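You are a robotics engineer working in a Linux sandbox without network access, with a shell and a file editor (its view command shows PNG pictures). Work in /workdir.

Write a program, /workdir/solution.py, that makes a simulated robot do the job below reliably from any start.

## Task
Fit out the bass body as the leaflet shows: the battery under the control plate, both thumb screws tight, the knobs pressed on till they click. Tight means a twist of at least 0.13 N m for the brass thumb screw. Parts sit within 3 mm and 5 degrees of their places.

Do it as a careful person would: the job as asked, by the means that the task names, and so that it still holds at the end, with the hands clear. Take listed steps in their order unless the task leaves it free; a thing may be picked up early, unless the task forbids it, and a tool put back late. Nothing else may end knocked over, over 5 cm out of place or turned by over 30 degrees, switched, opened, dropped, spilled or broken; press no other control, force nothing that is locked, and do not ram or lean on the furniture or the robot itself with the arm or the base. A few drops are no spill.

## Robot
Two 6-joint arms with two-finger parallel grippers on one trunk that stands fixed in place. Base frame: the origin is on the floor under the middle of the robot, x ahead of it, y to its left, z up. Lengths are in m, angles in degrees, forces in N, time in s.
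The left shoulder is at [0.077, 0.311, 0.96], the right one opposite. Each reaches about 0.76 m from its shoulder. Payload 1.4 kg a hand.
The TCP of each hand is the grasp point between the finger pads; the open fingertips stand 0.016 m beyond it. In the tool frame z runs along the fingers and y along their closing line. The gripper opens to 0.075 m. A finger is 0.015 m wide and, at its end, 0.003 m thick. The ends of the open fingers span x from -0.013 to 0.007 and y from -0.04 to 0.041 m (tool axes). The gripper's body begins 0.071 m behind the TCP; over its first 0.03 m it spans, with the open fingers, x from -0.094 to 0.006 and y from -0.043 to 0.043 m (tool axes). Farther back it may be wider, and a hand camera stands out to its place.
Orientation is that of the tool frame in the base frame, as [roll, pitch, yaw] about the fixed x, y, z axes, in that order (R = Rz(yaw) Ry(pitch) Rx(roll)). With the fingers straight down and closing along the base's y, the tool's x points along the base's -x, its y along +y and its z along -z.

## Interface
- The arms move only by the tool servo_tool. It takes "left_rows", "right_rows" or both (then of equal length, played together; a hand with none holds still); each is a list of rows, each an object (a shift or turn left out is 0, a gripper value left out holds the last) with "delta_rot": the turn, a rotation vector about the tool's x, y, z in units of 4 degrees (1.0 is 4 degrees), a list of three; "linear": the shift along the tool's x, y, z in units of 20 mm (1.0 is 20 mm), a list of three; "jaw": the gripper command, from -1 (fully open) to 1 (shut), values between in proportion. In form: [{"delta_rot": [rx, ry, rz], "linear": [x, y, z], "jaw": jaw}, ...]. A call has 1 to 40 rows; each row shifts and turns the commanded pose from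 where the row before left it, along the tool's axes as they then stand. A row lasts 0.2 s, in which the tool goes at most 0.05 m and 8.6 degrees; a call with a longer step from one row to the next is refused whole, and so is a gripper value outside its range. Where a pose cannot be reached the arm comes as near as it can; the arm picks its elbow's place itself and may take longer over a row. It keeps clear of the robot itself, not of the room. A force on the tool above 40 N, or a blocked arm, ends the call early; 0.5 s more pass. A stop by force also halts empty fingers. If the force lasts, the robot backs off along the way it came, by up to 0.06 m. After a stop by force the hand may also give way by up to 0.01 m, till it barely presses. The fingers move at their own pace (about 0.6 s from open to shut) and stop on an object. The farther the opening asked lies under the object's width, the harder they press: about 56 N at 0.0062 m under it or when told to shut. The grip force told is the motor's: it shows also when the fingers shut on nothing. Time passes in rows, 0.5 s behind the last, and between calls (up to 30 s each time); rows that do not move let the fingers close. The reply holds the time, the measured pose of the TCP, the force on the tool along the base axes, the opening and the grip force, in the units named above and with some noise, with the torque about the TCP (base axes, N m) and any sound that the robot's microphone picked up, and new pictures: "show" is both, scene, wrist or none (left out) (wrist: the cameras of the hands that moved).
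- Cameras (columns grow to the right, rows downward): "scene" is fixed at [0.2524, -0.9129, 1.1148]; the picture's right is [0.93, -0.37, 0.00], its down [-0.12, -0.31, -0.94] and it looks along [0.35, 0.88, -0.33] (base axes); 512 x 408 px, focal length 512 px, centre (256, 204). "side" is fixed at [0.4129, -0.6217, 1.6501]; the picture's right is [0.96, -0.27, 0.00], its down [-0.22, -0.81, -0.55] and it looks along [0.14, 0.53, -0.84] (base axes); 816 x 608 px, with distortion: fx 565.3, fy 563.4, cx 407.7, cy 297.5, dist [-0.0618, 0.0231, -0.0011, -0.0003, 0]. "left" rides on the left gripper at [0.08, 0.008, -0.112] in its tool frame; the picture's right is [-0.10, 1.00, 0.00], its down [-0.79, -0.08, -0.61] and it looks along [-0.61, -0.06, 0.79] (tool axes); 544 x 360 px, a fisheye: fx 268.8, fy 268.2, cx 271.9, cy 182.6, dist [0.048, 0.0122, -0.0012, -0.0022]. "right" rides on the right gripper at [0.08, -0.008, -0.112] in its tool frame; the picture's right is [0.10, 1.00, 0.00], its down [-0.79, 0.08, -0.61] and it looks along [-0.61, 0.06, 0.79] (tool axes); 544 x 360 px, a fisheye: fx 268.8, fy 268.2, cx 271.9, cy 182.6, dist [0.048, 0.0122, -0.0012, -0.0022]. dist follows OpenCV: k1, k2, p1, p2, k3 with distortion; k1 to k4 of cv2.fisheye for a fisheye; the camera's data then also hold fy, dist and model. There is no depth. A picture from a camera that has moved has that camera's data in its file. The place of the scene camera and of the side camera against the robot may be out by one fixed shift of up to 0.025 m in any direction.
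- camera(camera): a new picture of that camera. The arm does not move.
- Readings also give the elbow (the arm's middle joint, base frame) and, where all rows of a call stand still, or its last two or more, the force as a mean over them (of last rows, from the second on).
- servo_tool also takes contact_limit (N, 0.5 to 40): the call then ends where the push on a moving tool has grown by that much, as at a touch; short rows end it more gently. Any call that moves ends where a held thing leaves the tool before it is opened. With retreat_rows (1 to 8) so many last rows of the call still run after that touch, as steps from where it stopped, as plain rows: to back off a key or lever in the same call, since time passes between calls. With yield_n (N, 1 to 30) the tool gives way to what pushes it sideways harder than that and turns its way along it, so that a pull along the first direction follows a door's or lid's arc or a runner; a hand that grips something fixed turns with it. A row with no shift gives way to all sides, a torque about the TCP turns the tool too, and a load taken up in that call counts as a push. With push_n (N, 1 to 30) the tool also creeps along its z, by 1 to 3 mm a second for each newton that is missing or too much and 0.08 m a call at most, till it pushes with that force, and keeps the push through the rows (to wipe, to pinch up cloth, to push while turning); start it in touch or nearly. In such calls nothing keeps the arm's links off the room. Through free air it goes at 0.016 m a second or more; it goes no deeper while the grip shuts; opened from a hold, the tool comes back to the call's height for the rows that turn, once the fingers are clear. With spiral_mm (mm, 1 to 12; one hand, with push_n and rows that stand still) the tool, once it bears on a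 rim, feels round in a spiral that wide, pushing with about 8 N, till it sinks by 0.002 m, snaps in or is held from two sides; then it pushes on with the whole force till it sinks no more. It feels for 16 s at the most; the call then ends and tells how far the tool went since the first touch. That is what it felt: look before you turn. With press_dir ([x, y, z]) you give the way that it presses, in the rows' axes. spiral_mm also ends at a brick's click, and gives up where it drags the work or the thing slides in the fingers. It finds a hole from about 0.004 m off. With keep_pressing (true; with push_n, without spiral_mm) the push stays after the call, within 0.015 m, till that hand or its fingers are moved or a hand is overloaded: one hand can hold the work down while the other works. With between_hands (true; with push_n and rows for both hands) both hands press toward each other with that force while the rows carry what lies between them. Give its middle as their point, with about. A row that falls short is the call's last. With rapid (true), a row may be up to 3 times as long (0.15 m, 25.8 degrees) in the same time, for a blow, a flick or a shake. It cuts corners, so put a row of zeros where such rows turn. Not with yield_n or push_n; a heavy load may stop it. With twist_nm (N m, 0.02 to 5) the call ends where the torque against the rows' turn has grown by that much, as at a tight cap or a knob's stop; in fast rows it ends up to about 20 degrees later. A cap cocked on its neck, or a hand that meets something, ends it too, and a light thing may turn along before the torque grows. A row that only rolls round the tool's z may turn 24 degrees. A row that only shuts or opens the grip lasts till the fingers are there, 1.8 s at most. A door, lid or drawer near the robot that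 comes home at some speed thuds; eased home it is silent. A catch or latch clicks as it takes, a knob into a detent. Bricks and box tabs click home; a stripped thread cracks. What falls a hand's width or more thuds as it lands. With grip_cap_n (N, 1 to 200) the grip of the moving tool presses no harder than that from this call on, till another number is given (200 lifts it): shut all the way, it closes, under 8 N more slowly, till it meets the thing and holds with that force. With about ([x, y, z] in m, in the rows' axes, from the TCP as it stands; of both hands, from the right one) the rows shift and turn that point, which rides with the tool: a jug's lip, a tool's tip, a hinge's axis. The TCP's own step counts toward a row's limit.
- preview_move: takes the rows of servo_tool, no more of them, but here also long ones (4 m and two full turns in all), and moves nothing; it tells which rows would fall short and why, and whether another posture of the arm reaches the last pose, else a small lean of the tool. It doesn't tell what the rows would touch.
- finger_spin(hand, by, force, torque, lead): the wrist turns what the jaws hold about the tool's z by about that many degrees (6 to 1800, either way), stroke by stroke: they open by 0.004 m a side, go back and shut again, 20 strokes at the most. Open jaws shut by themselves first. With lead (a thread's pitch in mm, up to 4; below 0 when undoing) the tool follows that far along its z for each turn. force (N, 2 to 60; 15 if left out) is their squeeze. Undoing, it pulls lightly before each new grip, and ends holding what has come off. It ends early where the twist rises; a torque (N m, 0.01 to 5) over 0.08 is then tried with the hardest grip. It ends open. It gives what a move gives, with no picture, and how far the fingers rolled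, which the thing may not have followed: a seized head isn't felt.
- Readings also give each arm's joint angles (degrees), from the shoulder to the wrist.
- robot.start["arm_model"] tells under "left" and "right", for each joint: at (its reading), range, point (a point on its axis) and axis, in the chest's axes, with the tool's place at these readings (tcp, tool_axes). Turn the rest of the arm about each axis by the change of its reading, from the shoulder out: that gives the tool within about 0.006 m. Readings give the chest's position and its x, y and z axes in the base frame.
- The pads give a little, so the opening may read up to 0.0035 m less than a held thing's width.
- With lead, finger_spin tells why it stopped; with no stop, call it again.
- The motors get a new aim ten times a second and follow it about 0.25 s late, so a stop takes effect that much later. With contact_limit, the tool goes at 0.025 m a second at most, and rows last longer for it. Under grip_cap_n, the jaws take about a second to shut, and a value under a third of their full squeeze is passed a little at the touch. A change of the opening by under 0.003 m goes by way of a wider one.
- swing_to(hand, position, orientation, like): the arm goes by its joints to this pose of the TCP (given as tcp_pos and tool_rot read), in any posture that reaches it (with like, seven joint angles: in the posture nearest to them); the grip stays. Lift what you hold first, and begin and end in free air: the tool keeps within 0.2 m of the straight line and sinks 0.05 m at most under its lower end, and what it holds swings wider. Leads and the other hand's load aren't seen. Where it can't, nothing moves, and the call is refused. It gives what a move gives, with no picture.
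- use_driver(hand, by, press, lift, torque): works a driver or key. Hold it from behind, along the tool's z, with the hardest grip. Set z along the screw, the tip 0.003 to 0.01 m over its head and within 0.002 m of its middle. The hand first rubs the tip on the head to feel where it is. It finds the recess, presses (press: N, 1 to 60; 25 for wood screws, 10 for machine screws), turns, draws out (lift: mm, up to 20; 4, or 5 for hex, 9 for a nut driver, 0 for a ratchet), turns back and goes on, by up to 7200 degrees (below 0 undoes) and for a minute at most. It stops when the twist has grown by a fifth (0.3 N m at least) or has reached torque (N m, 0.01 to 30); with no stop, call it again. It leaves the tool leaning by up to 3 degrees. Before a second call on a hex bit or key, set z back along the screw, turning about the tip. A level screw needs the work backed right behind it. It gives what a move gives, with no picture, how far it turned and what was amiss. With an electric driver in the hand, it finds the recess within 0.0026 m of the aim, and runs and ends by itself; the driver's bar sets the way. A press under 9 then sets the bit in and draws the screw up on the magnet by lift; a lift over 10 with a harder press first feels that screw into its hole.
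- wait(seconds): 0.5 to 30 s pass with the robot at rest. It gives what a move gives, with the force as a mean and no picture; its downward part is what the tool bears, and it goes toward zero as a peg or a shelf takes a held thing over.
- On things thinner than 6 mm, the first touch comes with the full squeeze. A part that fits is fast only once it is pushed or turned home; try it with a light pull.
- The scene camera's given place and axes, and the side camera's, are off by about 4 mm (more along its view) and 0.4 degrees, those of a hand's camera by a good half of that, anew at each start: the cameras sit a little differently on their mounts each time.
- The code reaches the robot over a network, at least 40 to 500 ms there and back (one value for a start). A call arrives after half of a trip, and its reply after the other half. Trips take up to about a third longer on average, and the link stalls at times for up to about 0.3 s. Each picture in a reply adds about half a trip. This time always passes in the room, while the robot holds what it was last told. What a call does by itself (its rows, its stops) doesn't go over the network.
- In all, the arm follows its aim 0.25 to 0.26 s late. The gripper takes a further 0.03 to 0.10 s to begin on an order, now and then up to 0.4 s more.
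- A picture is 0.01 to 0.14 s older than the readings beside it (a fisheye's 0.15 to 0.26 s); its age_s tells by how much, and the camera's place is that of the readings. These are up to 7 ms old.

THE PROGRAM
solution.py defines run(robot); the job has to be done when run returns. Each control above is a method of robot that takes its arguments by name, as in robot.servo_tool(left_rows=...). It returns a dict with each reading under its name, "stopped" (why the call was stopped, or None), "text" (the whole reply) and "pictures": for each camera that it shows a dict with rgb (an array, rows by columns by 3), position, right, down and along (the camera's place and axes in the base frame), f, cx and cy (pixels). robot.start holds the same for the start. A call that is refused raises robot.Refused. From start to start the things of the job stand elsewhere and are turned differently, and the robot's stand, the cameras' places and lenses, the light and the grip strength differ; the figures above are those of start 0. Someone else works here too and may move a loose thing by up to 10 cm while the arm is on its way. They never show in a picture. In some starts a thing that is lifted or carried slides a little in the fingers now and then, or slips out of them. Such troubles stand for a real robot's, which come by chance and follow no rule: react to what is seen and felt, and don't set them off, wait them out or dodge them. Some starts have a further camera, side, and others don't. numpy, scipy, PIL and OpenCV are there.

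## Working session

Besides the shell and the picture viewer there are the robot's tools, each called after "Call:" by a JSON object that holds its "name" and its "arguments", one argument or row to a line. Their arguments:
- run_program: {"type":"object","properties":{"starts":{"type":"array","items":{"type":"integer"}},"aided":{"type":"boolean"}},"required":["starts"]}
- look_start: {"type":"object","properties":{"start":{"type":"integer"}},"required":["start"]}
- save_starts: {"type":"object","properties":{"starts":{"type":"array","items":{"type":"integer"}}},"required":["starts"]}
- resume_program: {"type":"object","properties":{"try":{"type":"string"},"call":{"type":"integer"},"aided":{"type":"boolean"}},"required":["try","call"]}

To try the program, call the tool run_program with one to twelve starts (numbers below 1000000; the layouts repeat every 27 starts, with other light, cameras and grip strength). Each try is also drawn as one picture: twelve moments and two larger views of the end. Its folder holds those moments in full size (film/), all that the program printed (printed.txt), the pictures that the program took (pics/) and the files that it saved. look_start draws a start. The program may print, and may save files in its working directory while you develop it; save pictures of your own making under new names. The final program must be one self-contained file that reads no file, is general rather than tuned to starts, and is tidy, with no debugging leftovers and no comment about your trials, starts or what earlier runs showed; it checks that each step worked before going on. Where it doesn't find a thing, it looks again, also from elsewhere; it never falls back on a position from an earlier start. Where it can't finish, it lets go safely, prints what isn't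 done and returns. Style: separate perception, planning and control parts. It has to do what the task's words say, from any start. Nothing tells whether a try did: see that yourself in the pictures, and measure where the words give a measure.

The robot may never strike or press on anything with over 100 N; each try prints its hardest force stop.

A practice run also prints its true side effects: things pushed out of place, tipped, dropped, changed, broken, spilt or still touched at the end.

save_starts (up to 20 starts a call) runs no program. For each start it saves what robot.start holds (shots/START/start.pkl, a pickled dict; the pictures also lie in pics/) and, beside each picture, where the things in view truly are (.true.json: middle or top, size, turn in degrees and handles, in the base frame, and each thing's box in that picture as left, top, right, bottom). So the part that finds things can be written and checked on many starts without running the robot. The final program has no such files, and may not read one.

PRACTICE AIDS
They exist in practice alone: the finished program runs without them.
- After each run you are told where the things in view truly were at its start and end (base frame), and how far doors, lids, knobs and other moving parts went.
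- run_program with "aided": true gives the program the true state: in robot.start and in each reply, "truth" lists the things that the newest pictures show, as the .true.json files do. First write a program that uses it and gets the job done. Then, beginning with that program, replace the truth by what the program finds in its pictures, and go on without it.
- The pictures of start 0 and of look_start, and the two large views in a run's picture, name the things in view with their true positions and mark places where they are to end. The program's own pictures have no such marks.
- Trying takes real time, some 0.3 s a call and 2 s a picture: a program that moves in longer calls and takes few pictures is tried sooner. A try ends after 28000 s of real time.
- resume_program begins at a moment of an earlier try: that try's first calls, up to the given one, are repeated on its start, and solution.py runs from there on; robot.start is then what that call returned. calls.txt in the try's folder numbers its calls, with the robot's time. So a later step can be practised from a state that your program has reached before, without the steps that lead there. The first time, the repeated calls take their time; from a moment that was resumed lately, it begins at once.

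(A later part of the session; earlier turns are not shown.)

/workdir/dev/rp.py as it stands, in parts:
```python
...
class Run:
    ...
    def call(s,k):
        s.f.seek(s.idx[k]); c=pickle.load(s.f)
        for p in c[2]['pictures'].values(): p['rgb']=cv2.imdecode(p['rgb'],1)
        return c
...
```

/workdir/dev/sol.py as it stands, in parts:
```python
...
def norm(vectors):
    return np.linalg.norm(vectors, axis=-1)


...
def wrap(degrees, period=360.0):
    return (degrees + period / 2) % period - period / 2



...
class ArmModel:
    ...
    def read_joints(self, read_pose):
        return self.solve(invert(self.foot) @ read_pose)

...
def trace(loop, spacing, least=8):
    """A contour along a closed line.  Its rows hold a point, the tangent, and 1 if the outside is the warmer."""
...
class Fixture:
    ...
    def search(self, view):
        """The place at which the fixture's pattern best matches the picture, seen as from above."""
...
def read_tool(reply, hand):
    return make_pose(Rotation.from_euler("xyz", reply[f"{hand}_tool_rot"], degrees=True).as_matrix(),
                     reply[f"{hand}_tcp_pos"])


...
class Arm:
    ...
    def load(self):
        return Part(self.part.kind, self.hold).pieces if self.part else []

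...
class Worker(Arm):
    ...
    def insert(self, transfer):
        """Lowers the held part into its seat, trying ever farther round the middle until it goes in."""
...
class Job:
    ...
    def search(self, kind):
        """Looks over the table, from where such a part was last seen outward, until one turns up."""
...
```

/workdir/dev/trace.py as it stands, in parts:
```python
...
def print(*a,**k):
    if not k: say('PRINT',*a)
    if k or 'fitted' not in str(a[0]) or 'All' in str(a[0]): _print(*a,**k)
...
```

```bash
cd /workdir && N=7000 W=200 ./tt 015 7 '^(6[5-9].|7..|9[6-9].|10..) +(==|found|PICK|PECK|seatfit|PRINT|plate|hold|gripped|!)'; ./tt 015 7 'stroke' | head -8
```

```text
650 plate [-0.4 -0.7 0.4] [0.94, 0.94]
650 hold [-0.2 0.4 -0.2 -0. -0. 0. ] TRUE [2.3 0.1 -1.6] yaw+95 tilt22 z0.787
660 PECK [-0. 0.] 5.2 False
662 plate [-0.4 -0.7 0.6] [0.94, 0.97]
662 hold [0. 0.6 -0.2 -0. -0. 0. ] TRUE [1.5 -0.5 -1.1] yaw+95 tilt21 z0.786
672 PECK [0.1 -0.9] 5.4 False
674 plate [-0. -0.9 0.5] [0.97, 0.76]
674 hold [-0.2 0.4 -0.2 -0. -0. 0. ] TRUE [1.7 0.5 -1.2] yaw+95 tilt22 z0.789
679 PECK [0.8 1. ] 5.4 False
681 plate [-0.7 -0.6 0.6] [0.97, 0.89]
681 hold [-0.2 0.4 -0.2 -0. -0. 0. ] TRUE [1.8 0. -1.1] yaw+96 tilt22 z0.785
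686 PECK [-1.5 -0.3] 5.6 False
688 plate [-0.5 -0.4 0.4] [0.96, 0.87]
688 hold [-0.2 0.4 -0.2 0. 0. 0. ] TRUE [2.4 -0.3 -1.2] yaw+95 tilt22 z0.795
693 PECK [1.5 -1. ] 5.2 False
695 plate [-0.6 -0.9 0.6] [0.94, 0.92]
695 hold [0.1 0.7 -0.2 -0. -0. 0. ] TRUE [2.1 0.1 -1. ] yaw+95 tilt22 z0.785
700 PECK [-0.5 1.9] 5.2 False
702 plate [-0.2 -0.7 0.5] [0.96, 0.87]
702 hold [-0.2 0.4 -0.2 0. 0. 0. ] TRUE [1.6 -0.3 -0.9] yaw+96 tilt22 z0.791
707 PECK [-1. -2.] 5.1 False
709 plate [-0.4 -1. 0.4] [0.94, 0.9]
709 hold [-0.2 0.4 -0.2 -0. -0. 0. ] TRUE [2.3 0.7 -1.5] yaw+95 tilt22 z0.787
719 PECK [2.2 0.8] 5.4 False
721 plate [-0.6 -0.9 0.6] [0.96, 0.86]
721 hold [-0.2 0.4 -0.2 -0. -0. 0. ] TRUE [2. 0.3 -1.4] yaw+96 tilt21 z0.786
731 PECK [-2.4 1. ] 4.8 False
733 plate [-0.4 -0.6 0.5] [0.94, 0.89]
733 hold [-0.3 0.4 -0.2 -0. -0. 0. ] TRUE [2.3 -0.1 -0.7] yaw+96 tilt21 z0.789
743 PECK [1.1 -2.4] 5.2 False
745 plate [-0.3 -1. 0.4] [0.94, 0.9]
745 hold [-0.2 0.5 -0.2 -0. -0. 0. ] TRUE [1.6 -0. -0.9] yaw+96 tilt21 z0.786
750 PECK [0.9 2.7] 5.1 False
752 plate [-0.8 -0.6 0.6] [0.96, 0.91]
752 hold [0.1 0.8 -0.2 -0. -0. -0. ] TRUE [2.2 -0.8 -1.6] yaw+96 tilt21 z0.786
762 PECK [-2.6 -1.5] 0.8 True
767 seatfit screw 0.84/1.00 [-3.3 -1.3 0.2 0.1 -0.4 -0.1] 0.89/1.00 [-3.3 -1.3 0.4 -1.3 -3.8 1. ] TRUE [1.9 0.5 -0.3] yaw+135 tilt27 z0.769
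966 PRINT thumb screw: it doesn't come tight
966 == inspect screw(531,-129,769 y1 t0 s0.75)
972 PRINT thumb screw: it isn't where it was seen
972 == inspect screw(343,-311,729 y0 t0 s0.84)
977 found screw(344,-309,730 y0 t0 s0.70) TRUE [-1.8 0.8 -0.8] yaw+48 tilt0 z0.730
977 PICK screw r seat 0 w20 r0.28 t0 j6:89 m28 > r0.50 t0 j6:94 m23 [0. 0. 7.9] [531.6 -129.2 769.1]
985 gripped 18.5 48.6
987 plate [-1.5 -0.7 0.2] [0.97, 0.86]
987 hold [0.1 0.1 -0.2 0.1 0. 0. ] TRUE [-0.7 0. -0.7] yaw+47 tilt0 z0.796
997 PECK [0. 0.] 12.7 False
999 plate [-0.9 -1.6 1.1] [0.96, 0.83]
999 hold [0.1 0.2 -0.2 0. 0. 0. ] TRUE [-0.9 -0.5 -1.3] yaw+47 tilt0 z0.785
1009 PECK [-0. 0.] 12.3 False
1011 plate [0.1 -1.6 0.8] [0.96, 0.86]
1011 hold [0.1 0.2 -0.2 0. 0. 0. ] TRUE [-1. -0.2 -1. ] yaw+47 tilt0 z0.788
1021 PECK [0.1 -0.9] 12.4 False
1023 plate [-0.4 -1.6 0.9] [0.96, 0.88]
1023 hold [0. 0.2 -0.2 0. 0. 0. ] TRUE [-0.1 -1.1 -0.8] yaw+47 tilt1 z0.787
1033 PECK [0.8 1. ] 3.6 True
1038 seatfit screw 0.91/1.00 [1.3 -0.4 0.3 0.1 -0.1 -0.1] 0.89/1.00 [1.5 0.1 1.9 -0.9 -1.6 -1.1] TRUE [-0.3 0.3 0.6] yaw+66 tilt0 z0.770
775 stroke 31 [6.8, 0.7, 1.2] z0.4 gap20.0 0.04 12.7
789 stroke 31 [6.6, 2.1, 1.4] z2.6 gap18.9 0.03 10.1
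798 stroke 31 [9.3, 2.6, 1.6] z0.3 gap19.5 0.04 14.1
812 stroke 31 [-8.4, -3.4, 0.4] z3.9 gap19.8 0.05 13.6
826 stroke 31 [10.4, 4.2, 0.8] z0.5 gap19.8 0.0 13.6
840 stroke 31 [-6.9, -1.5, 2.4] z5.2 gap19.1 0.04 12.4
854 stroke 31 [-4.6, -0.9, 0.9] z0.6 gap19.2 0.06 12.9
863 stroke 31 [11.8, 3.5, 1.2] z0.1 gap19.4 0.05 9.9
```

```bash
cd /workdir/dev && cat > /tmp/a.py <<'E'
import sys; sys.path.insert(0,'/workdir/dev')
from rp import *
np.set_printoptions(suppress=True,precision=2,linewidth=200)
def pr(s,lo,hi):
    R=Run('015',s)
    for j in range(lo,hi):
        name,kw,rep=R.call(j); h='right'; m=R.W.models[h]; T=read_tool(rep,h)
        print(j,len(kw.get(h+'_rows',())),'%.1f'%rep['time'],np.round(T[:3,3]*1000,1),np.round(m.read_joints(T)),'F',np.array(rep[h+'_wrist_force']),'T',np.array(rep[h+'_wrist_torque']),'gap%.1f'%(rep[h+'_finger_gap']*1000),{k:v for k,v in rep.items() if 'mean' in k})
pr(13,494,520)
for s,k in ((15,821),(1,757),(6,910),(9,539),(0,1148)): print(s); pr(s,k-1,k+1)
E
python /tmp/a.py
```

```text
494 1 911.4 [493.1  27.8 792.2] [ 34.  68.  28.  72. -23. -60.] F [-10.3  -5.8  -0.1] T [ 0.05 -0.03  0.03] gap33.8 {}
495 1 912.2 [494.3  28.2 791.8] [ 34.  68.  28.  72. -23. -60.] F [-9.5 -6.4  0.3] T [ 0.01 -0.03 -0.01] gap33.8 {}
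496 1 913.1 [495.1  28.8 790. ] [ 34.  68.  27.  72. -23. -60.] F [0.1 0.4 0.7] T [-0.02  0.02 -0.03] gap33.8 {}
497 4 914.5 [492.1  26.  800.1] [ 34.  68.  26.  75. -23. -60.] F [-1.1 -0.6 -1.3] T [ 0.   -0.05 -0.01] gap33.8 {}
498 2 915.5 [493.3  26.9 794.7] [ 34.  68.  27.  74. -23. -60.] F [2.5 1.4 0.6] T [-0.02  0.02  0.02] gap33.8 {}
499 1 916.3 [492.7  26.7 790.7] [ 34.  68.  29.  72. -23. -60.] F [-3.6 -1.4 -0.1] T [-0.03 -0.02  0.02] gap33.8 {}
500 1 917.4 [493.8  27.5 788.8] [ 34.  67.  30.  71. -23. -59.] F [-10.8  -4.9  -0.9] T [-0.01 -0.05 -0.05] gap33.8 {}
501 1 918.2 [494.2  28.5 789.4] [ 34.  67.  30.  71. -23. -60.] F [-5.9 -4.2 -0.6] T [ 0.01 -0.01  0.01] gap33.8 {}
502 2 920.2 [493.9  29.  790.6] [ 34.  67.  30.  71. -24. -59.] F [ 1.8  1.8 -0.6] T [-0.03 -0.03  0.02] gap18.8 {'left_mean force': [0.17, 0.12, 0.02], 'right_mean force': [1.6, 1.22, -0.14]}
503 20 924.8 [497.4  35.1 788.9] [40. 70. 23. 77. 22. 76.] F [-10.1 -11.3   0.7] T [ 0.11 -0.06  0.09] gap18.8 {}
504 2 926.0 [498.2  37.6 790.1] [40. 71. 22. 77. 22. 76.] F [-8.3 -7.8  0.2] T [0.02 0.   0.05] gap33.9 {'left_mean force': [-0.19, -0.14, -0.11], 'right_mean force': [-2.96, -3.56, 0.1]}
505 4 927.5 [497.2  34.5 803.7] [40. 69. 22. 79. 22. 76.] F [-8.3 -6.5 -0.5] T [ 0.04 -0.04 -0.01] gap33.9 {}
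506 20 932.2 [495.3  30.1 810.4] [ 34.  67.  25.  75. -23. -59.] F [-10.4  -7.   -0.7] T [ 0.05 -0.05 -0.04] gap33.9 {}
507 2 933.2 [492.2  29.4 796.5] [ 34.  67.  28.  72. -23. -59.] F [7.7 6.  0.5] T [0.04 0.07 0.01] gap33.9 {}
508 1 934.0 [493.4  28.7 796.8] [ 34.  67.  28.  72. -23. -59.] F [-2.5 -1.1 -1.1] T [-0.06  0.04 -0.01] gap33.9 {}
509 2 935.0 [496.4  29.8 796. ] [ 34.  67.  29.  71. -23. -59.] F [ 0.1 -0.4  0.6] T [-0.02  0.   -0.03] gap33.9 {}
510 2 936.0 [493.4  27.9 786.3] [ 34.  68.  30.  70. -23. -60.] F [-12.2  -6.8   0.4] T [-0.01 -0.05 -0.04] gap33.9 {}
511 4 937.5 [493.9  28.3 805.5] [ 34.  67.  26.  75. -23. -60.] F [-3.7 -1.5 -0.3] T [-0.01 -0.03 -0.01] gap33.9 {}
512 2 938.5 [495.   28.8 799.6] [ 34.  68.  27.  73. -23. -60.] F [-7.7 -4.5  1.4] T [-0.02  0.02  0.  ] gap33.9 {}
513 2 939.5 [493.   27.2 789.7] [ 34.  67.  29.  71. -23. -60.] F [11.9  7.9 -2.3] T [-0.1   0.04 -0.04] gap33.9 {}
514 1 940.4 [494.5  28.6 792.9] [ 34.  68.  28.  72. -23. -59.] F [ 9.7  5.4 -0.4] T [-0.09  0.05 -0.04] gap33.9 {}
515 2 941.4 [493.1  27.  786. ] [ 34.  68.  30.  71. -23. -60.] F [0.7 1.4 0.7] T [-0.06 -0.01 -0.03] gap33.9 {}
516 2 943.4 [494.4  28.  786.1] [ 34.  68.  30.  70. -24. -60.] F [-2.2 -1.  -0.3] T [ 0.06 -0.09 -0.02] gap19.0 {'left_mean force': [0.33, 0.21, 0.0], 'right_mean force': [1.43, 0.98, -0.26]}
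517 20 948.1 [497.1  35.1 785.1] [40. 70. 26. 74. 22. 76.] F [-9.9 -9.5  0. ] T [ 0.09 -0.06  0.08] gap19.0 {}
518 2 949.3 [498.4  37.  786. ] [40. 69. 26. 74. 22. 76.] F [0.7 1.6 0.6] T [0.02 0.02 0.02] gap33.9 {'left_mean force': [-0.02, -0.02, 0.18], 'right_mean force': [1.52, 0.94, 0.64]}
519 4 950.7 [496.7  34.6 800.5] [40. 69. 23. 78. 22. 76.] F [-0.1 -0.8  0.3] T [-0.01 -0.01 -0.01] gap33.9 {}
15
820 2 1437.9 [ 483.1 -140.6  781.8] [ 26.  48.  69.  62.  -1. -98.] F [ 2.4 -1.1 -0.8] T [-0.02  0.08  0.  ] gap18.7 {'left_mean force': [-0.15, -0.07, -0.13], 'right_mean force': [1.07, 0.89, 1.5]}
821 31 1441.4 [ 499.  -131.7  781.4] [ 22.  60.  45.  70.  -1. -19.] F [6.1 2.9 1.2] T [-0.02 -0.07 -0.1 ] gap0.1 {}
1
756 2 1572.4 [ 441.9 -141.1  782.1] [  28.   43.   79.   61.   -0. -101.] F [ 3.2 -0.9 -0.4] T [-0.02  0.14  0.  ] gap18.8 {'left_mean force': [-0.16, 0.19, -0.18], 'right_mean force': [0.09, 0.07, 1.02]}
757 31 1576.2 [ 456.3 -132.6  784.6] [ 24.  53.  59.  66.  -1. -12.] F [-0.1 -0.5  1.2] T [ 0.   -0.05 -0.02] gap0.0 {}
6
909 2 1970.0 [345.4 -27.  783.6] [ 50.  39.  84.  59.  -0. -99.] F [-0.7 -0.5  1. ] T [0.   0.01 0.03] gap18.6 {'left_mean force': [-0.01, 0.02, -0.2], 'right_mean force': [-0.43, -0.37, 0.52]}
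910 31 1975.1 [360.7 -19.6 782.7] [41. 49. 67. 63.  1. 27.] F [-1.2  0.3  0.1] T [ 0.   -0.1  -0.05] gap0.0 {}
9
538 2 1106.7 [ 439.1 -126.2  787.8] [ 31.  39.  85.  53.   1. -98.] F [0.3 0.8 0.2] T [-0.01  0.03  0.04] gap18.9 {'left_mean force': [0.09, 0.02, -0.15], 'right_mean force': [0.26, -0.06, 0.76]}
539 31 1111.1 [ 456.8 -123.2  783.8] [24. 48. 67. 57.  2. 11.] F [ 4.2  2.  -1.2] T [-0.01  0.   -0.07] gap0.0 {}
0
1147 2 2037.0 [535.6 -36.4 783.9] [ 24.  71.  24.  77. -30. -73.] F [-0.6  0.2  0.2] T [-0.01  0.01  0.03] gap18.5 {'left_mean force': [-0.19, 0.1, -0.15], 'right_mean force': [-1.67, -0.17, 0.57]}
1148 21 2040.4 [546.  -24.  788.9] [30. 53. 61. 32.  3.  7.] F [-5.8 -4.1  1.2] T [ 0.1  -0.05 -0.01] gap0.0 {}
```

```bash
cd /workdir && for s in 0 1 3 6 7 9 13 14 15 20; do echo "-- $s"; awk '/PICK/{k=$3} k=="saddle" && /PECK/{printf "%s ", $(NF-1)} k=="saddle" && /seatfit/{print "| " $0} k=="saddle" && /PRINT/ && !/fitted/{print}' runs/015_start$s/trace.txt | sed -E 's/  */ /g; s/\[ /[/g; s/seatfit saddle//' | cut -c1-220; done; grep -h gripped runs/01[3-5]*/trace.txt | awk '{print int($NF/4)*4}' | sort -n | uniq -c | tr '\n' ' '
```

```text
-- 0
0.7 | 61  0.84/1.00 [0.8 -0.5 0.8 0.2 0.7 0.5] 0.82/1.00 [-3.2 0.2 -0. 5.7 -13.1 1. ] TRUE [-0.6 0.4 -1. ] yaw+0 tilt0 z0.772
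3.6 3.0 2.7 2.7 2.4 2.5 3.0 2.4 2.0 163 PRINT saddle: it doesn't go into its seat
2.9 0.0 | 209  0.72/1.00 [0.2 -0.7 1.1 0.2 0.3 1.2] 0.77/1.00 [-0.1 0.4 -1.4 -6.9 1.2 1.4] TRUE [0. 0.8 -1.3] yaw-1 tilt0 z0.772
-0.9 | 239  0.81/1.00 [0.1 -1. 1. 0.5 0.1 -0. ] 0.92/1.00 [0.2 -3.4 1.2 10.2 -0. 1.8] TRUE [1.2 1.4 -1.2] yaw+0 tilt0 z0.772
3.3 3.3 3.4 2.5 2.9 1.3 | 309  0.98/1.00 [-0.2 0.4 -0. -0.4 -0.2 -0.2] 1.01/1.00 [-1.4 0.3 -0.3 -1.8 -11.7 2. ] TRUE [0.6 1.2 -0.2] yaw+0 tilt0 z0.772
-- 1
-1.1 | 86  1.01/1.00 [-0. -0.7 0.5 0.2 -0.1 -0.4] 1.08/1.00 [0. -0.4 2.9 26.2 -1. -0.2] TRUE [0.6 -2.2 -0.7] yaw+0 tilt0 z0.772
1.6 1.0 | 118  1.03/1.00 [-0.2 0.3 -0. -0.1 0.2 0.8] 1.08/1.00 [-0.3 3.1 5. 0.6 5.5 -1.8] TRUE [0.5 -1.9 -0.2] yaw+0 tilt0 z0.772
1.9 1.6 2.3 2.3 1.3 | 186  0.98/1.00 [-0.2 -0.1 0.2 0. -0.4 -0.3] 1.00/1.00 [-0.4 3.2 -1.4 -2. 0.9 -1.4] TRUE [-0.9 -1.3 -0.4] yaw+0 tilt0 z0.772
3.2 0.2 | 223  1.02/1.00 [-0.5 0.7 0.1 -0. 0.2 0.1] 1.02/1.00 [-2.4 0.4 1.2 -4.5 10.6 -2. ] TRUE [0.1 -1.9 -0.3] yaw+0 tilt0 z0.772
-- 3
3.0 5.9 5.8 5.6 5.5 5.5 2.9 | 119  1.03/1.00 [-0.4 -0.2 0.4 0.3 -0.1 0. ] 1.02/1.00 [-0.3 1.4 2.7 7.2 -0.7 -0.7] TRUE [0.9 -2.3 -0.6] yaw+0 tilt0 z0.772
157 PRINT saddle: the fingers didn't get down beside it
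-0.3 | 187  0.78/1.00 [0. -0.9 1.1 0.5 0.6 0.7] 0.91/1.00 [-0.6 -2.3 0.9 17.6 1.7 -3.5] TRUE [0.2 -1.4 -1.3] yaw+0 tilt0 z0.772
-0.4 | 232  1.02/1.00 [-0.3 0.5 0. -0. 0.3 0.7] 1.05/1.00 [0.7 -3.4 4.2 -10.5 -1.6 -0.8] TRUE [0.2 -1.5 -0.2] yaw+0 tilt0 z0.772
-0.6 | 291  1.00/1.00 [0. 0.5 0. 0. 0. 0.1] 1.03/1.00 [1. 2.2 2.6 2. -1.1 0.8] TRUE [-0.3 -1.3 -0.2] yaw+0 tilt0 z0.772
-- 6
0.8 | 57  0.88/1.00 [-1.2 -0.3 -0.1 0.3 -0.2 1.3] 1.00/1.00 [-3.3 0.3 2.8 3.2 -2.9 0.7] TRUE [1.7 0.2 -0.1] yaw-1 tilt0 z0.772
1.0 | 82  0.96/1.00 [-0.5 0.3 -0. 0. 0.1 0.5] 1.05/1.00 [-1.9 -2.7 5.3 -9.7 11.8 -4.1] TRUE [0.7 0.8 -0.2] yaw+0 tilt0 z0.772
0.2 | 112  0.95/1.00 [-0.2 0.1 0. -0.1 -0.2 0. ] 1.08/1.00 [-0.3 2.2 3.1 4.1 2.8 -1.4] TRUE [0.3 0.3 -0.2] yaw+0 tilt0 z0.772
2.6 0.4 | 149  0.95/1.00 [-0.2 0.6 0.1 0. -0.2 0.5] 0.99/1.00 [-0.2 2.5 3. 2. 1.6 -0.2] TRUE [1. 1. -0.3] yaw+0 tilt0 z0.772
-- 7
0.1 | 67  1.02/1.00 [-0.2 -0.3 0.5 0. 0.2 0.3] 1.04/1.00 [-0.2 2. 3.4 -0.2 3.5 -1.5] TRUE [0.3 0.4 -0.7] yaw+0 tilt0 z0.772
0.6 | 98  1.08/1.00 [-0.4 -0.1 0.5 0.1 -0.1 0.1] 1.09/1.00 [-0.3 1.9 3.2 -1.2 2.2 -1.3] TRUE [0.6 0.5 -0.7] yaw+0 tilt0 z0.772
0.1 | 123  1.06/1.00 [-0.2 -0.3 0.3 -0.2 0.3 0.1] 1.05/1.00 [0. 1.3 2. 3.9 -0.2 3.3] TRUE [0.4 0.9 -0.5] yaw+0 tilt0 z0.772
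-0.1 | 153  1.09/1.00 [-0.1 0.1 0.3 0.2 0.3 0.2] 1.10/1.00 [-0.2 2.1 3. 1. -0.8 1.4] TRUE [0.5 0.7 -0.5] yaw+0 tilt0 z0.772
-- 9
-0.5 | 96  0.94/1.00 [-0.3 -0.7 0. -0.4 0.4 0.6] 0.94/1.00 [0.8 -0. 2.3 -3.9 11. -3.9] TRUE [0.3 1.5 -0.2] yaw-1 tilt0 z0.772
1.1 | 122  0.94/1.00 [0.2 0.5 0. 0. 0.2 0.2] 1.01/1.00 [-0.5 1. 0.6 2.7 7.1 -1.3] TRUE [0.1 0.4 -0.2] yaw+0 tilt0 z0.772
1.5 | 174  0.89/1.00 [-0.3 0.1 -0. -0. 0.1 0.3] 0.99/1.00 [-0.3 0.9 0.8 7.2 4.4 -0.8] TRUE [0.8 1. -0.2] yaw+0 tilt0 z0.772
0.2 | 222  0.90/1.00 [-0.6 0.6 -0.2 0.1 0.5 0.4] 0.98/1.00 [-1.9 -4.7 0.7 -8.9 6.5 -3. ] TRUE [1.2 0.7 -0. ] yaw+0 tilt0 z0.772
-- 13
0.0 | 57  0.95/1.00 [-0.2 -1.5 0.5 0.6 0. 0. ] 0.98/1.00 [0.1 0.2 3. 3.6 4.2 -1.8] TRUE [0.7 1.2 -0.7] yaw+0 tilt0 z0.772
-1.2 | 88  1.04/1.00 [-0.3 0.6 -0. -0. 0.1 0.3] 1.06/1.00 [-0.1 1.9 1.8 4.1 5. 0.2] TRUE [0.3 0.4 -0.2] yaw+0 tilt0 z0.772
0.4 | 114  0.99/1.00 [-0.2 0.6 -0.1 0. -0.1 0.3] 0.98/1.00 [-0.2 1.2 0.5 12.1 2.5 -1.3] TRUE [0.7 0.6 -0.1] yaw+0 tilt0 z0.772
-0.5 | 144  1.01/1.00 [-0. 0.9 -0.1 0.3 0.2 0.3] 1.03/1.00 [1. -4. 3.1 -12.6 -1.8 0.9] TRUE [0. 0.6 -0.1] yaw+0 tilt0 z0.772
-- 14
0.4 | 62  1.00/1.00 [-0.2 -0.2 0.3 -0.4 -0.1 -0.4] 1.09/1.00 [-0.2 0.1 1.2 -5.5 0.5 -0.9] TRUE [0.6 -1.7 -0.5] yaw+0 tilt0 z0.772
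-0.1 | 87  1.02/1.00 [-1. -0.2 0.3 0.2 -0. 0.2] 1.05/1.00 [-0.3 2.7 4.3 -1.2 0.2 -0.4] TRUE [1.2 -1.3 -0.5] yaw+0 tilt0 z0.772
4.6 0.3 | 120  0.94/1.00 [-1.1 -2.5 -0.8 0.7 -0.1 0.4] 0.98/1.00 [-1.7 -1.6 -2. 4.5 3.7 1.4] TRUE [1.2 1.3 0.6] yaw+0 tilt0 z0.772
-0.5 | 152  1.01/1.00 [0.2 0.1 0.2 0.2 0.1 0.2] 1.07/1.00 [-0.2 3. 3.9 -1. 3.6 -2.6] TRUE [-0.1 -1.1 -0.4] yaw+0 tilt0 z0.772
-- 15
4.6 4.1 0.6 | 76  0.91/1.00 [0.1 -0.4 0.5 0.4 -0.1 0.2] 1.04/1.00 [0.1 -0.1 2.2 17.4 -0.3 -1. ] TRUE [1.3 -2.7 -0.7] yaw+0 tilt0 z0.772
1.8 3.5 3.6 3.5 1.6 1.5 1.5 3.6 4.0 173 PRINT saddle: it doesn't go into its seat
-0.5 | 212  0.88/1.00 [0.3 0.7 -1. -0.2 -0.3 -0.1] 0.94/1.00 [0.1 -0.5 2.4 14.7 2.5 -0.3] TRUE [0.9 -3.2 0.8] yaw+0 tilt0 z0.772
3.9 -0.3 | 245  0.87/1.00 [0.2 -1. 1. 0.6 0.3 0.5] 0.97/1.00 [-0.3 -2.8 1.3 10.3 0.7 -1.7] TRUE [0.9 -0.3 -1.2] yaw+0 tilt0 z0.772
3.3 3.5 4.2 -0.7 | 291  0.95/1.00 [0.3 0.9 -1.1 0. 0.3 -0.1] 1.05/1.00 [0.5 -0.2 2.4 10.7 -0.7 1.8] TRUE [0.5 -2. 0.9] yaw+0 tilt0 z0.772
-- 20
-0.5 | 57  0.87/1.00 [-0.2 -0.4 0. 0.1 0.2 0.3] 0.95/1.00 [-0.3 0.3 1.8 3.3 5.7 2.7] TRUE [1.1 -0.6 -0.2] yaw+0 tilt0 z0.772
3.1 2.6 2.8 2.1 -0.5 | 130  1.00/1.00 [-0.6 0.3 0.1 -0. 0. 0.2] 0.97/1.00 [-0.5 1.2 1.5 2.6 -1.2 1. ] TRUE [0.8 -1. -0.3] yaw+0 tilt0 z0.772
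-0.7 | 161  1.01/1.00 [-0.7 0.1 0.2 -0.2 0. -0.2] 0.93/1.00 [-1.3 -3.6 3.4 -8.3 -3.7 2.1] TRUE [1.4 -0.5 -0.4] yaw+0 tilt0 z0.772
-0.3 | 214  1.00/1.00 [-0.5 0.7 0.1 0.2 0. 0.2] 1.01/1.00 [0.2 2. 2. 2.7 6.9 -2.7] TRUE [1.6 -0.9 -0.3] yaw+0 tilt0 z0.772
219 PRINT cream pickup: it isn't where it was seen
     17 44     124 48     194 52      44 56 
```

```bash
cd /workdir/dev && cat > hist.py <<'E'
"hist.py RUN start regex [lo hi]: changes of the true poses"
from rp import *; import re
R=Run(sys.argv[1],sys.argv[2]); last={}; lo,hi=map(int,sys.argv[4:6]) if len(sys.argv)>4 else (0,9999); n=0
for k in [0]+sorted(R.V):
    R.f.seek(R.idx[k]); rep=pickle.load(R.f)[2]
    for t in rep.get('truth') or []:
        if re.search(sys.argv[3],t['name']):
            v=np.r_[np.array(t['centre'])*1000,t['yaw'],t['tilt']]; o=last.get(t['name'])
            if o is None or norm((v-o)[:3])>1.5 or abs(v[4]-o[4])>3:
                last[t['name']]=v
                if lo<=k<=hi and (v[2]<779 or len(sys.argv)>6) and n<60: n+=1; print(k,t['name'][-12:],np.round(v).astype(int).tolist())
E
python hist.py 015 0 saddle 50 2000; echo; python hist.py 015 20 saddle 50 2000;  cd ..; ./tt 015 0 'PICK saddle'; ./tt 015 20 'PICK saddle'; ./tt 015 15 'PICK saddle'
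```

```text
61 brass saddle [369, 455, 727, 95, 0]
61 brass saddle [551, 486, 728, -134, 0]
61 brass saddle [482, 273, 732, 81, 0]
61 brass saddle [419, 21, 772, -180, 0]
64 brass saddle [369, 455, 727, 95, 0]
64 brass saddle [551, 486, 728, -134, 0]
64 brass saddle [482, 273, 732, 81, 0]
64 brass saddle [419, 21, 772, -180, 0]
66 brass saddle [369, 455, 727, 95, 0]
66 brass saddle [551, 486, 728, -134, 0]
66 brass saddle [482, 273, 732, 81, 0]
66 brass saddle [419, 21, 772, -180, 0]
68 brass saddle [369, 455, 727, 95, 0]
68 brass saddle [551, 486, 728, -134, 0]
68 brass saddle [482, 273, 732, 81, 0]
68 brass saddle [419, 21, 772, -180, 0]
86 brass saddle [369, 455, 727, 95, 0]
86 brass saddle [482, 273, 732, 81, 0]
86 brass saddle [419, 21, 772, -180, 0]
93 brass saddle [369, 455, 727, 95, 0]
93 brass saddle [482, 273, 732, 81, 0]
93 brass saddle [419, 21, 772, -180, 0]
100 brass saddle [369, 455, 727, 95, 0]
100 brass saddle [482, 273, 732, 81, 0]
100 brass saddle [419, 21, 772, -180, 0]
107 brass saddle [369, 455, 727, 95, 0]
107 brass saddle [482, 273, 732, 81, 0]
107 brass saddle [419, 21, 772, -180, 0]
114 brass saddle [369, 455, 727, 95, 0]
114 brass saddle [482, 273, 732, 81, 0]
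114 brass saddle [419, 21, 772, -180, 0]
126 brass saddle [369, 455, 727, 95, 0]
126 brass saddle [482, 273, 732, 81, 0]
126 brass saddle [419, 21, 772, -180, 0]
133 brass saddle [369, 455, 727, 95, 0]
133 brass saddle [482, 273, 732, 81, 0]
133 brass saddle [419, 21, 772, -180, 0]
145 brass saddle [369, 455, 727, 95, 0]
145 brass saddle [482, 273, 732, 81, 0]
145 brass saddle [419, 21, 772, -180, 0]
157 brass saddle [369, 455, 727, 95, 0]
157 brass saddle [482, 273, 732, 81, 0]
157 brass saddle [419, 21, 772, -180, 0]
175 brass saddle [369, 455, 727, 95, 0]
175 brass saddle [551, 485, 728, -133, 0]
175 brass saddle [482, 273, 732, 81, 0]
175 brass saddle [419, 21, 772, -180, 0]
177 brass saddle [369, 455, 727, 95, 0]
177 brass saddle [551, 485, 728, -133, 0]
177 brass saddle [482, 273, 732, 81, 0]
177 brass saddle [419, 21, 772, -180, 0]
179 brass saddle [369, 455, 727, 95, 0]
179 brass saddle [551, 485, 728, -133, 0]
179 brass saddle [482, 273, 732, 81, 0]
179 brass saddle [419, 21, 772, -180, 0]
187 brass saddle [369, 455, 727, 95, 0]
187 brass saddle [482, 273, 732, 81, 0]
187 brass saddle [419, 21, 772, -180, 0]
199 brass saddle [369, 455, 727, 95, 0]
199 brass saddle [482, 273, 732, 81, 0]

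57 brass saddle [460, 362, 732, -123, 0]
57 brass saddle [206, 377, 727, 7, 0]
57 brass saddle [272, 70, 772, 178, 0]
57 brass saddle [269, 496, 727, -135, 0]
60 brass saddle [460, 362, 732, -123, 0]
60 brass saddle [206, 377, 727, 7, 0]
60 brass saddle [272, 70, 772, 178, 0]
60 brass saddle [269, 496, 727, -135, 0]
62 brass saddle [460, 362, 732, -123, 0]
62 brass saddle [206, 377, 727, 7, 0]
62 brass saddle [272, 70, 772, 178, 0]
62 brass saddle [269, 496, 727, -135, 0]
64 brass saddle [460, 362, 732, -123, 0]
64 brass saddle [206, 377, 727, 7, 0]
64 brass saddle [272, 70, 772, 178, 0]
64 brass saddle [269, 496, 727, -135, 0]
72 brass saddle [206, 377, 727, 7, 0]
72 brass saddle [272, 70, 772, 178, 0]
72 brass saddle [269, 496, 727, -135, 0]
84 brass saddle [206, 377, 727, 7, 0]
84 brass saddle [271, 70, 772, 178, 0]
84 brass saddle [269, 496, 727, -135, 0]
91 brass saddle [206, 377, 727, 7, 0]
91 brass saddle [271, 70, 772, 179, 0]
91 brass saddle [269, 496, 727, -135, 0]
103 brass saddle [206, 377, 727, 7, 0]
103 brass saddle [271, 71, 774, 178, 19]
103 brass saddle [269, 496, 727, -135, 0]
115 brass saddle [206, 377, 727, 7, 0]
115 brass saddle [271, 70, 774, 180, 28]
115 brass saddle [269, 496, 727, -135, 0]
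130 brass saddle [272, 89, 772, 178, 0]
130 brass saddle [206, 377, 727, 7, 0]
130 brass saddle [272, 69, 775, 178, 45]
130 brass saddle [269, 496, 727, -135, 0]
133 brass saddle [272, 89, 772, 178, 0]
133 brass saddle [206, 377, 727, 7, 0]
133 brass saddle [272, 69, 775, 178, 45]
133 brass saddle [269, 496, 727, -135, 0]
135 brass saddle [272, 89, 772, 178, 0]
135 brass saddle [206, 377, 727, 7, 0]
135 brass saddle [272, 69, 775, 178, 45]
135 brass saddle [269, 496, 727, -135, 0]
137 brass saddle [272, 89, 772, 178, 0]
137 brass saddle [206, 377, 727, 7, 0]
137 brass saddle [272, 69, 775, 178, 45]
137 brass saddle [269, 496, 727, -135, 0]
146 brass saddle [272, 89, 772, 178, 0]
146 brass saddle [206, 377, 727, 7, 0]
146 brass saddle [272, 69, 775, 178, 45]
161 brass saddle [272, 89, 772, 178, 0]
161 brass saddle [206, 377, 727, 7, 0]
161 brass saddle [272, 69, 775, 178, 45]
161 brass saddle [273, 108, 772, -2, 0]
164 brass saddle [272, 89, 772, 178, 0]
164 brass saddle [206, 377, 727, 7, 0]
164 brass saddle [272, 69, 775, 178, 45]
164 brass saddle [273, 108, 772, -2, 0]
166 brass saddle [272, 89, 772, 178, 0]
166 brass saddle [206, 377, 727, 7, 0]
36 PICK saddle l seat 0 w15 r0.65 t48 j6:24 m20 > r0.44 t48 j6:-38 m54 [0. -0. 9.4] [411.8 23.4 772.2]
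66 PICK saddle l seat 1 w22 r0.52 t6 j6:63 m16 > r0.44 t6 j6:49 m44 [0. 0. 7.4] [411.7 42.3 772.2]
177 PICK saddle l seat 1 w22 r0.51 t48 j6:69 m42 > r0.43 t48 j6:54 m44 [0. 0. 9.4] [411.8 42.5 772.2]
214 PICK saddle l seat 2 w22 r0.41 t48 j6:4 m34 > r0.42 t48 j6:58 m43 [0. 0. 9.4] [411.8 61.6 772.2]
244 PICK saddle l seat 3 w22 r0.34 t-18 j6:15 m33 > r0.42 t-18 j6:45 m23 [0. 0. 9.4] [411.7 80.3 772.2]
37 PICK saddle l seat 0 w22 r0.46 t0 j6:17 m22 > r0.31 t0 j6:39 m51 [0. 0. 9.4] [265.1 71.3 772.2]
62 PICK saddle l seat 1 w22 r0.40 t-6 j6:36 m37 > r0.29 t-6 j6:38 m48 [0. 0. 7.4] [265.3 90. 772.2]
135 PICK saddle l seat 2 w22 r0.28 t0 j6:-81 m36 > r0.28 t0 j6:43 m52 [0. 0. 7.4] [265.9 108.7 772.2]
166 PICK saddle l seat None w15 r0.16 t-30 j6:10 m44 > r0.30 t-30 j6:29 m27 [0. 0. 11.4] [266. 518. 727.5]
193 PICK saddle l seat 3 w22 r0.30 t0 j6:-38 m57 > r0.27 t0 j6:45 m49 [0. 0. 7.4] [266.4 127.5 772.2]
37 PICK saddle l seat 0 w22 r0.62 t41 j6:-21 m23 > r0.50 t42 j6:38 m57 [0. 0. 9.4] [376.8 -89.4 772.2]
81 PICK saddle l seat 1 w22 r0.46 t6 j6:30 m34 > r0.49 t6 j6:39 m22 [0. 0. 7.4] [377.1 -70.5 772.2]
187 PICK saddle l seat 1 w22 r0.45 t48 j6:18 m53 > r0.48 t48 j6:38 m51 [0. 0. 9.4] [377. -70.5 772.2]
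217 PICK saddle l seat 2 w22 r0.45 t48 j6:-71 m43 > r0.47 t48 j6:40 m50 [0. 0. 9.4] [377. -51.5 772.2]
250 PICK saddle l seat 3 w22 r0.40 t42 j6:5 m41 > r0.46 t42 j6:44 m54 [0. 0. 9.4] [377.2 -32.7 772.2]
```

```bash
cd /workdir && cat > dev/hist.py <<'E'
"hist.py RUN start regex [lo hi]: changes of the true poses"
from rp import *; import re
R=Run(sys.argv[1],sys.argv[2]); seen=[]; lo,hi=map(int,sys.argv[4:6]) if len(sys.argv)>4 else (0,9999); n=0
for k in [0]+sorted(R.V):
    R.f.seek(R.idx[k]); rep=pickle.load(R.f)[2]
    for t in rep.get('truth') or []:
        if re.search(sys.argv[3],t['name']):
            v=np.r_[np.array(t['centre'])*1000,t['yaw'],t['tilt']]
            if not any(norm((v-o)[:3])<2.5 and abs(v[4]-o[4])<3 and abs(wrap(v[3]-o[3]))<3 for o in seen):
                seen.append(v)
                if lo<=k<=hi and n<24: n+=1; print(k,np.round(v).astype(int).tolist(),end='; ')
print()
E
cat > pp <<'E'
#!/bin/bash
# pp RUN KIND starts... : picks, pecks and setbacks of a kind
r=$1; k=$2; shift; shift
for s in "$@"; do echo "-- $s"; awk -v K=$k '/PICK/{k=$3} /== inspect/{split($4,a,"("); k=a[1]} k~K && /PICK/{printf "%s ", $0} k~K && /gripped/{printf "g%s: ", $3} k~K && /PECK/{printf "%s ", $(NF-1)} k~K && /PRINT/{$2="";$3=""; print "|" $0}' runs/${r}_start$s/trace.txt | sed -E 's/  */ /g; s/\[ /[/g; s/ PICK//; s/\[[0-9. -]*\] (g|\|)/\1/g; s/-?0\. /0 /g; s/seat None/down/' | cut -c1-${W:-240}; done | head -c ${N:-7000}
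E
chmod +x pp; ./pp 015 'battery|plate' 0 1 3 6 7 9 13 14 15 20
```

```text
-- 0
635 battery r down w26 r0.49 t-1 j6:-84 m28 > r0.46 t0 j6:93 m24 [0 0 7.] g24.7: 658 PICK battery r seat 0 w48 r0.46 t12 j6:8 m48 > r0.48 t12 j6:-54 m40 [0 0 9.] g46.9: 3.1 4.9 2.1 3.3 2.5 2.2 5.1 3.6 3.3 |760 it doesn't go into its seat
774 battery r seat 0 w48 r0.38 t37 j6:30 m44 > r0.48 t36 j6:-57 m55 [0 5. 9.] g46.6: -0.2 |794 fitted
801 plate r seat 0 w6 r0.59 t35 j6:-22 m22 > r0.48 t36 j6:-95 m22 [0 0 12.] g5.1: 1.4 |826 plate: fitted
-- 1
361 battery r seat 0 w48 r0.33 t1 j6:12 m53 > r0.35 t0 j6:111 m6 [0 5. 9.] g46.9: 0.5 |386 fitted
391 plate r seat 0 w6 r0.58 t28 j6:-3 m19 > r0.35 t30 j6:-84 m33 [0 0 12.] |400 plate: the fingers didn't shut on it
|405 plate: it isn't where it was seen
424 plate r seat 0 w6 r0.63 t42 j6:15 m20 > r0.34 t42 j6:-71 m46 [0 0 12.] g4.7: 11.9 11.9 11.6 12.1 11.2 12.1 12.6 11.1 11.9 |511 plate: it doesn't go into its seat
526 plate r seat 0 w6 r0.38 t0 j6:59 m45 > r0.35 t0 j6:95 m22 [0 0 12.] g4.7: 1.9 |551 plate: fitted
-- 3
467 battery r down w48 r0.34 t1 j6:-30 m59 > r0.38 t0 j6:-79 m38 [0 0 7.] g46.8: 484 PICK battery r seat 0 w48 r0.38 t12 j6:93 m24 > r0.35 t12 j6:-38 m59 [0 0 9.] g46.9: 4.1 2.1 1.8 |535 fitted
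540 plate r seat 0 w6 r0.44 t-1 j6:-47 m36 > r0.35 t0 j6:-92 m25 [0 0 12.] g5.0: -0.4 |560 plate: fitted
-- 6
290 battery r down w48 r0.54 t24 j6:-39 m26 > r0.38 t24 j6:-96 m21 [0 0 7.] g46.9: 307 PICK battery r seat 0 w48 r0.38 t12 j6:87 m30 > r0.45 t12 j6:-49 m44 [0 0 9.] g46.7: 2.1 0.5 |341 fitted
346 plate r seat 0 w6 r0.56 t23 j6:6 m19 > r0.45 t24 j6:-51 m52 [0 0 12.] g5.2: |355 plate: stopped in row 11 (right hand): the held thing left the tool; the commanded pose is now the measured one
362 plate r seat 0 w6 r0.55 t30 j6:-37 m28 > r0.45 t30 j6:90 m27 [0 0 12.] |371 plate: the fingers didn't shut on it
376 plate r seat 0 w6 r0.55 t30 j6:52 m22 > r0.45 t30 j6:-5 m69 [0 0 12.] |390 plate: the fingers didn't shut on it
395 plate r seat 0 w6 r0.55 t54 j6:-72 m15 > r0.45 t54 j6:55 m40 [0 0 12.] g4.7: 0.9 |421 plate: fitted
-- 7
419 battery r seat 0 w48 r0.46 t-1 j6:109 m8 > r0.43 t0 j6:-62 m40 [0 -5. 9.] g47.2: 6.8 4.2 3.5 3.7 6.1 3.1 |500 fitted
507 plate r seat 0 w6 r0.60 t35 j6:24 m21 > r0.43 t36 j6:-36 m61 [0 0 12.] g5.0: 12.6 11.6 12.8 11.7 11.9 10.3 10.3 12.1 10.8 |584 plate: it doesn't go into its seat
598 plate r seat 0 w6 r0.47 t-1 j6:75 m36 > r0.43 t0 j6:92 m25 [0 0 12.] g4.8: 1.6 |623 plate: fitted
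-- 9
346 battery r seat 0 w48 r0.41 t12 j6:0 m64 > r0.34 t12 j6:-53 m57 [0 0 9.] g47.1: 0.7 |371 fitted
377 plate r seat 0 w6 r0.49 t-2 j6:-88 m29 > r0.34 t0 j6:30 m50 [0 0 12.] g4.9: -0.0 |402 plate: fitted
-- 13
332 battery l seat 0 w48 r0.58 t30 j6:-18 m31 > r0.44 t30 j6:49 m58 [0 0 9.] g46.9: -0.5 |362 fitted
368 plate r seat 0 w6 r0.56 t22 j6:28 m23 > r0.48 t24 j6:-28 m58 [0 0 12.] g4.9: 9.2 9.3 8.3 9.4 1.3 |431 plate: fitted
-- 14
412 battery r seat 0 w48 r0.47 t-1 j6:69 m39 > r0.36 t0 j6:-65 m52 [0 -5. 9.] g47.2: 4.4 5.2 2.5 5.9 2.9 3.4 3.5 2.7 2.7 5.9 3.1 3.6 2.7 5.4 3.0 |562 it doesn't go into its seat
578 battery r down w48 r0.46 t-1 j6:35 m33 > r0.30 t0 j6:80 m37 [0 0 7.] g46.9: 596 PICK battery r seat 0 w48 r0.30 t0 j6:-82 m35 > r0.37 t0 j6:102 m15 [0 5. 9.] g46.9: 3.1 2.7 3.6 3.1 4.2 3.0 2.2 3.3 3.2 |694 it doesn't go into its seat
710 battery r down w26 r0.46 t0 j6:-47 m37 > r0.30 t0 j6:16 m56 [0 0 7.] g25.1: 733 PICK battery r seat 0 w48 r0.30 t30 j6:-78 m39 > r0.36 t30 j6:-77 m40 [0 0 9.] g46.9: -1.2 |753 fitted
759 plate r seat 0 w6 r0.46 t0 j6:-31 m32 > r0.36 t0 j6:16 m47 [0 0 12.] g4.7: -0.0 |789 plate: fitted
-- 15
495 battery r down w26 r0.51 t7 j6:62 m23 > r0.46 t6 j6:-6 m43 [0 0 7.] g24.9: 512 PICK battery r seat 0 w48 r0.46 t12 j6:81 m36 > r0.39 t12 j6:-63 m54 [0 0 9.] g47.1: 1.3 |538 fitted
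543 plate r seat 0 w6 r0.56 t24 j6:-3 m31 > r0.39 t24 j6:-67 m50 [0 0 12.] g5.0: 0.4 |568 plate: fitted
-- 20
354 battery r seat 0 w48 r0.43 t12 j6:80 m37 > r0.40 t12 j6:-34 m63 [0 0 9.] |356 it is no longer where it was
|361 it isn't where it was seen
366 battery r seat 0 w48 r0.39 t29 j6:93 m24 > r0.40 t30 j6:-36 m54 [0 0 9.] g46.8: 0.4 |397 fitted
403 plate r seat 0 w6 r0.51 t-2 j6:95 m21 > r0.40 t0 j6:49 m44 [0 0 12.] g4.7: |412 plate: stopped in row 9 (right hand): the held thing left the tool; the commanded pose is now the measured one
421 plate r seat 0 w6 r0.51 t11 j6:-53 m20 > r0.40 t12 j6:-94 m23 [0 0 12.] g5.0: 1.5 |441 plate: fitted
```

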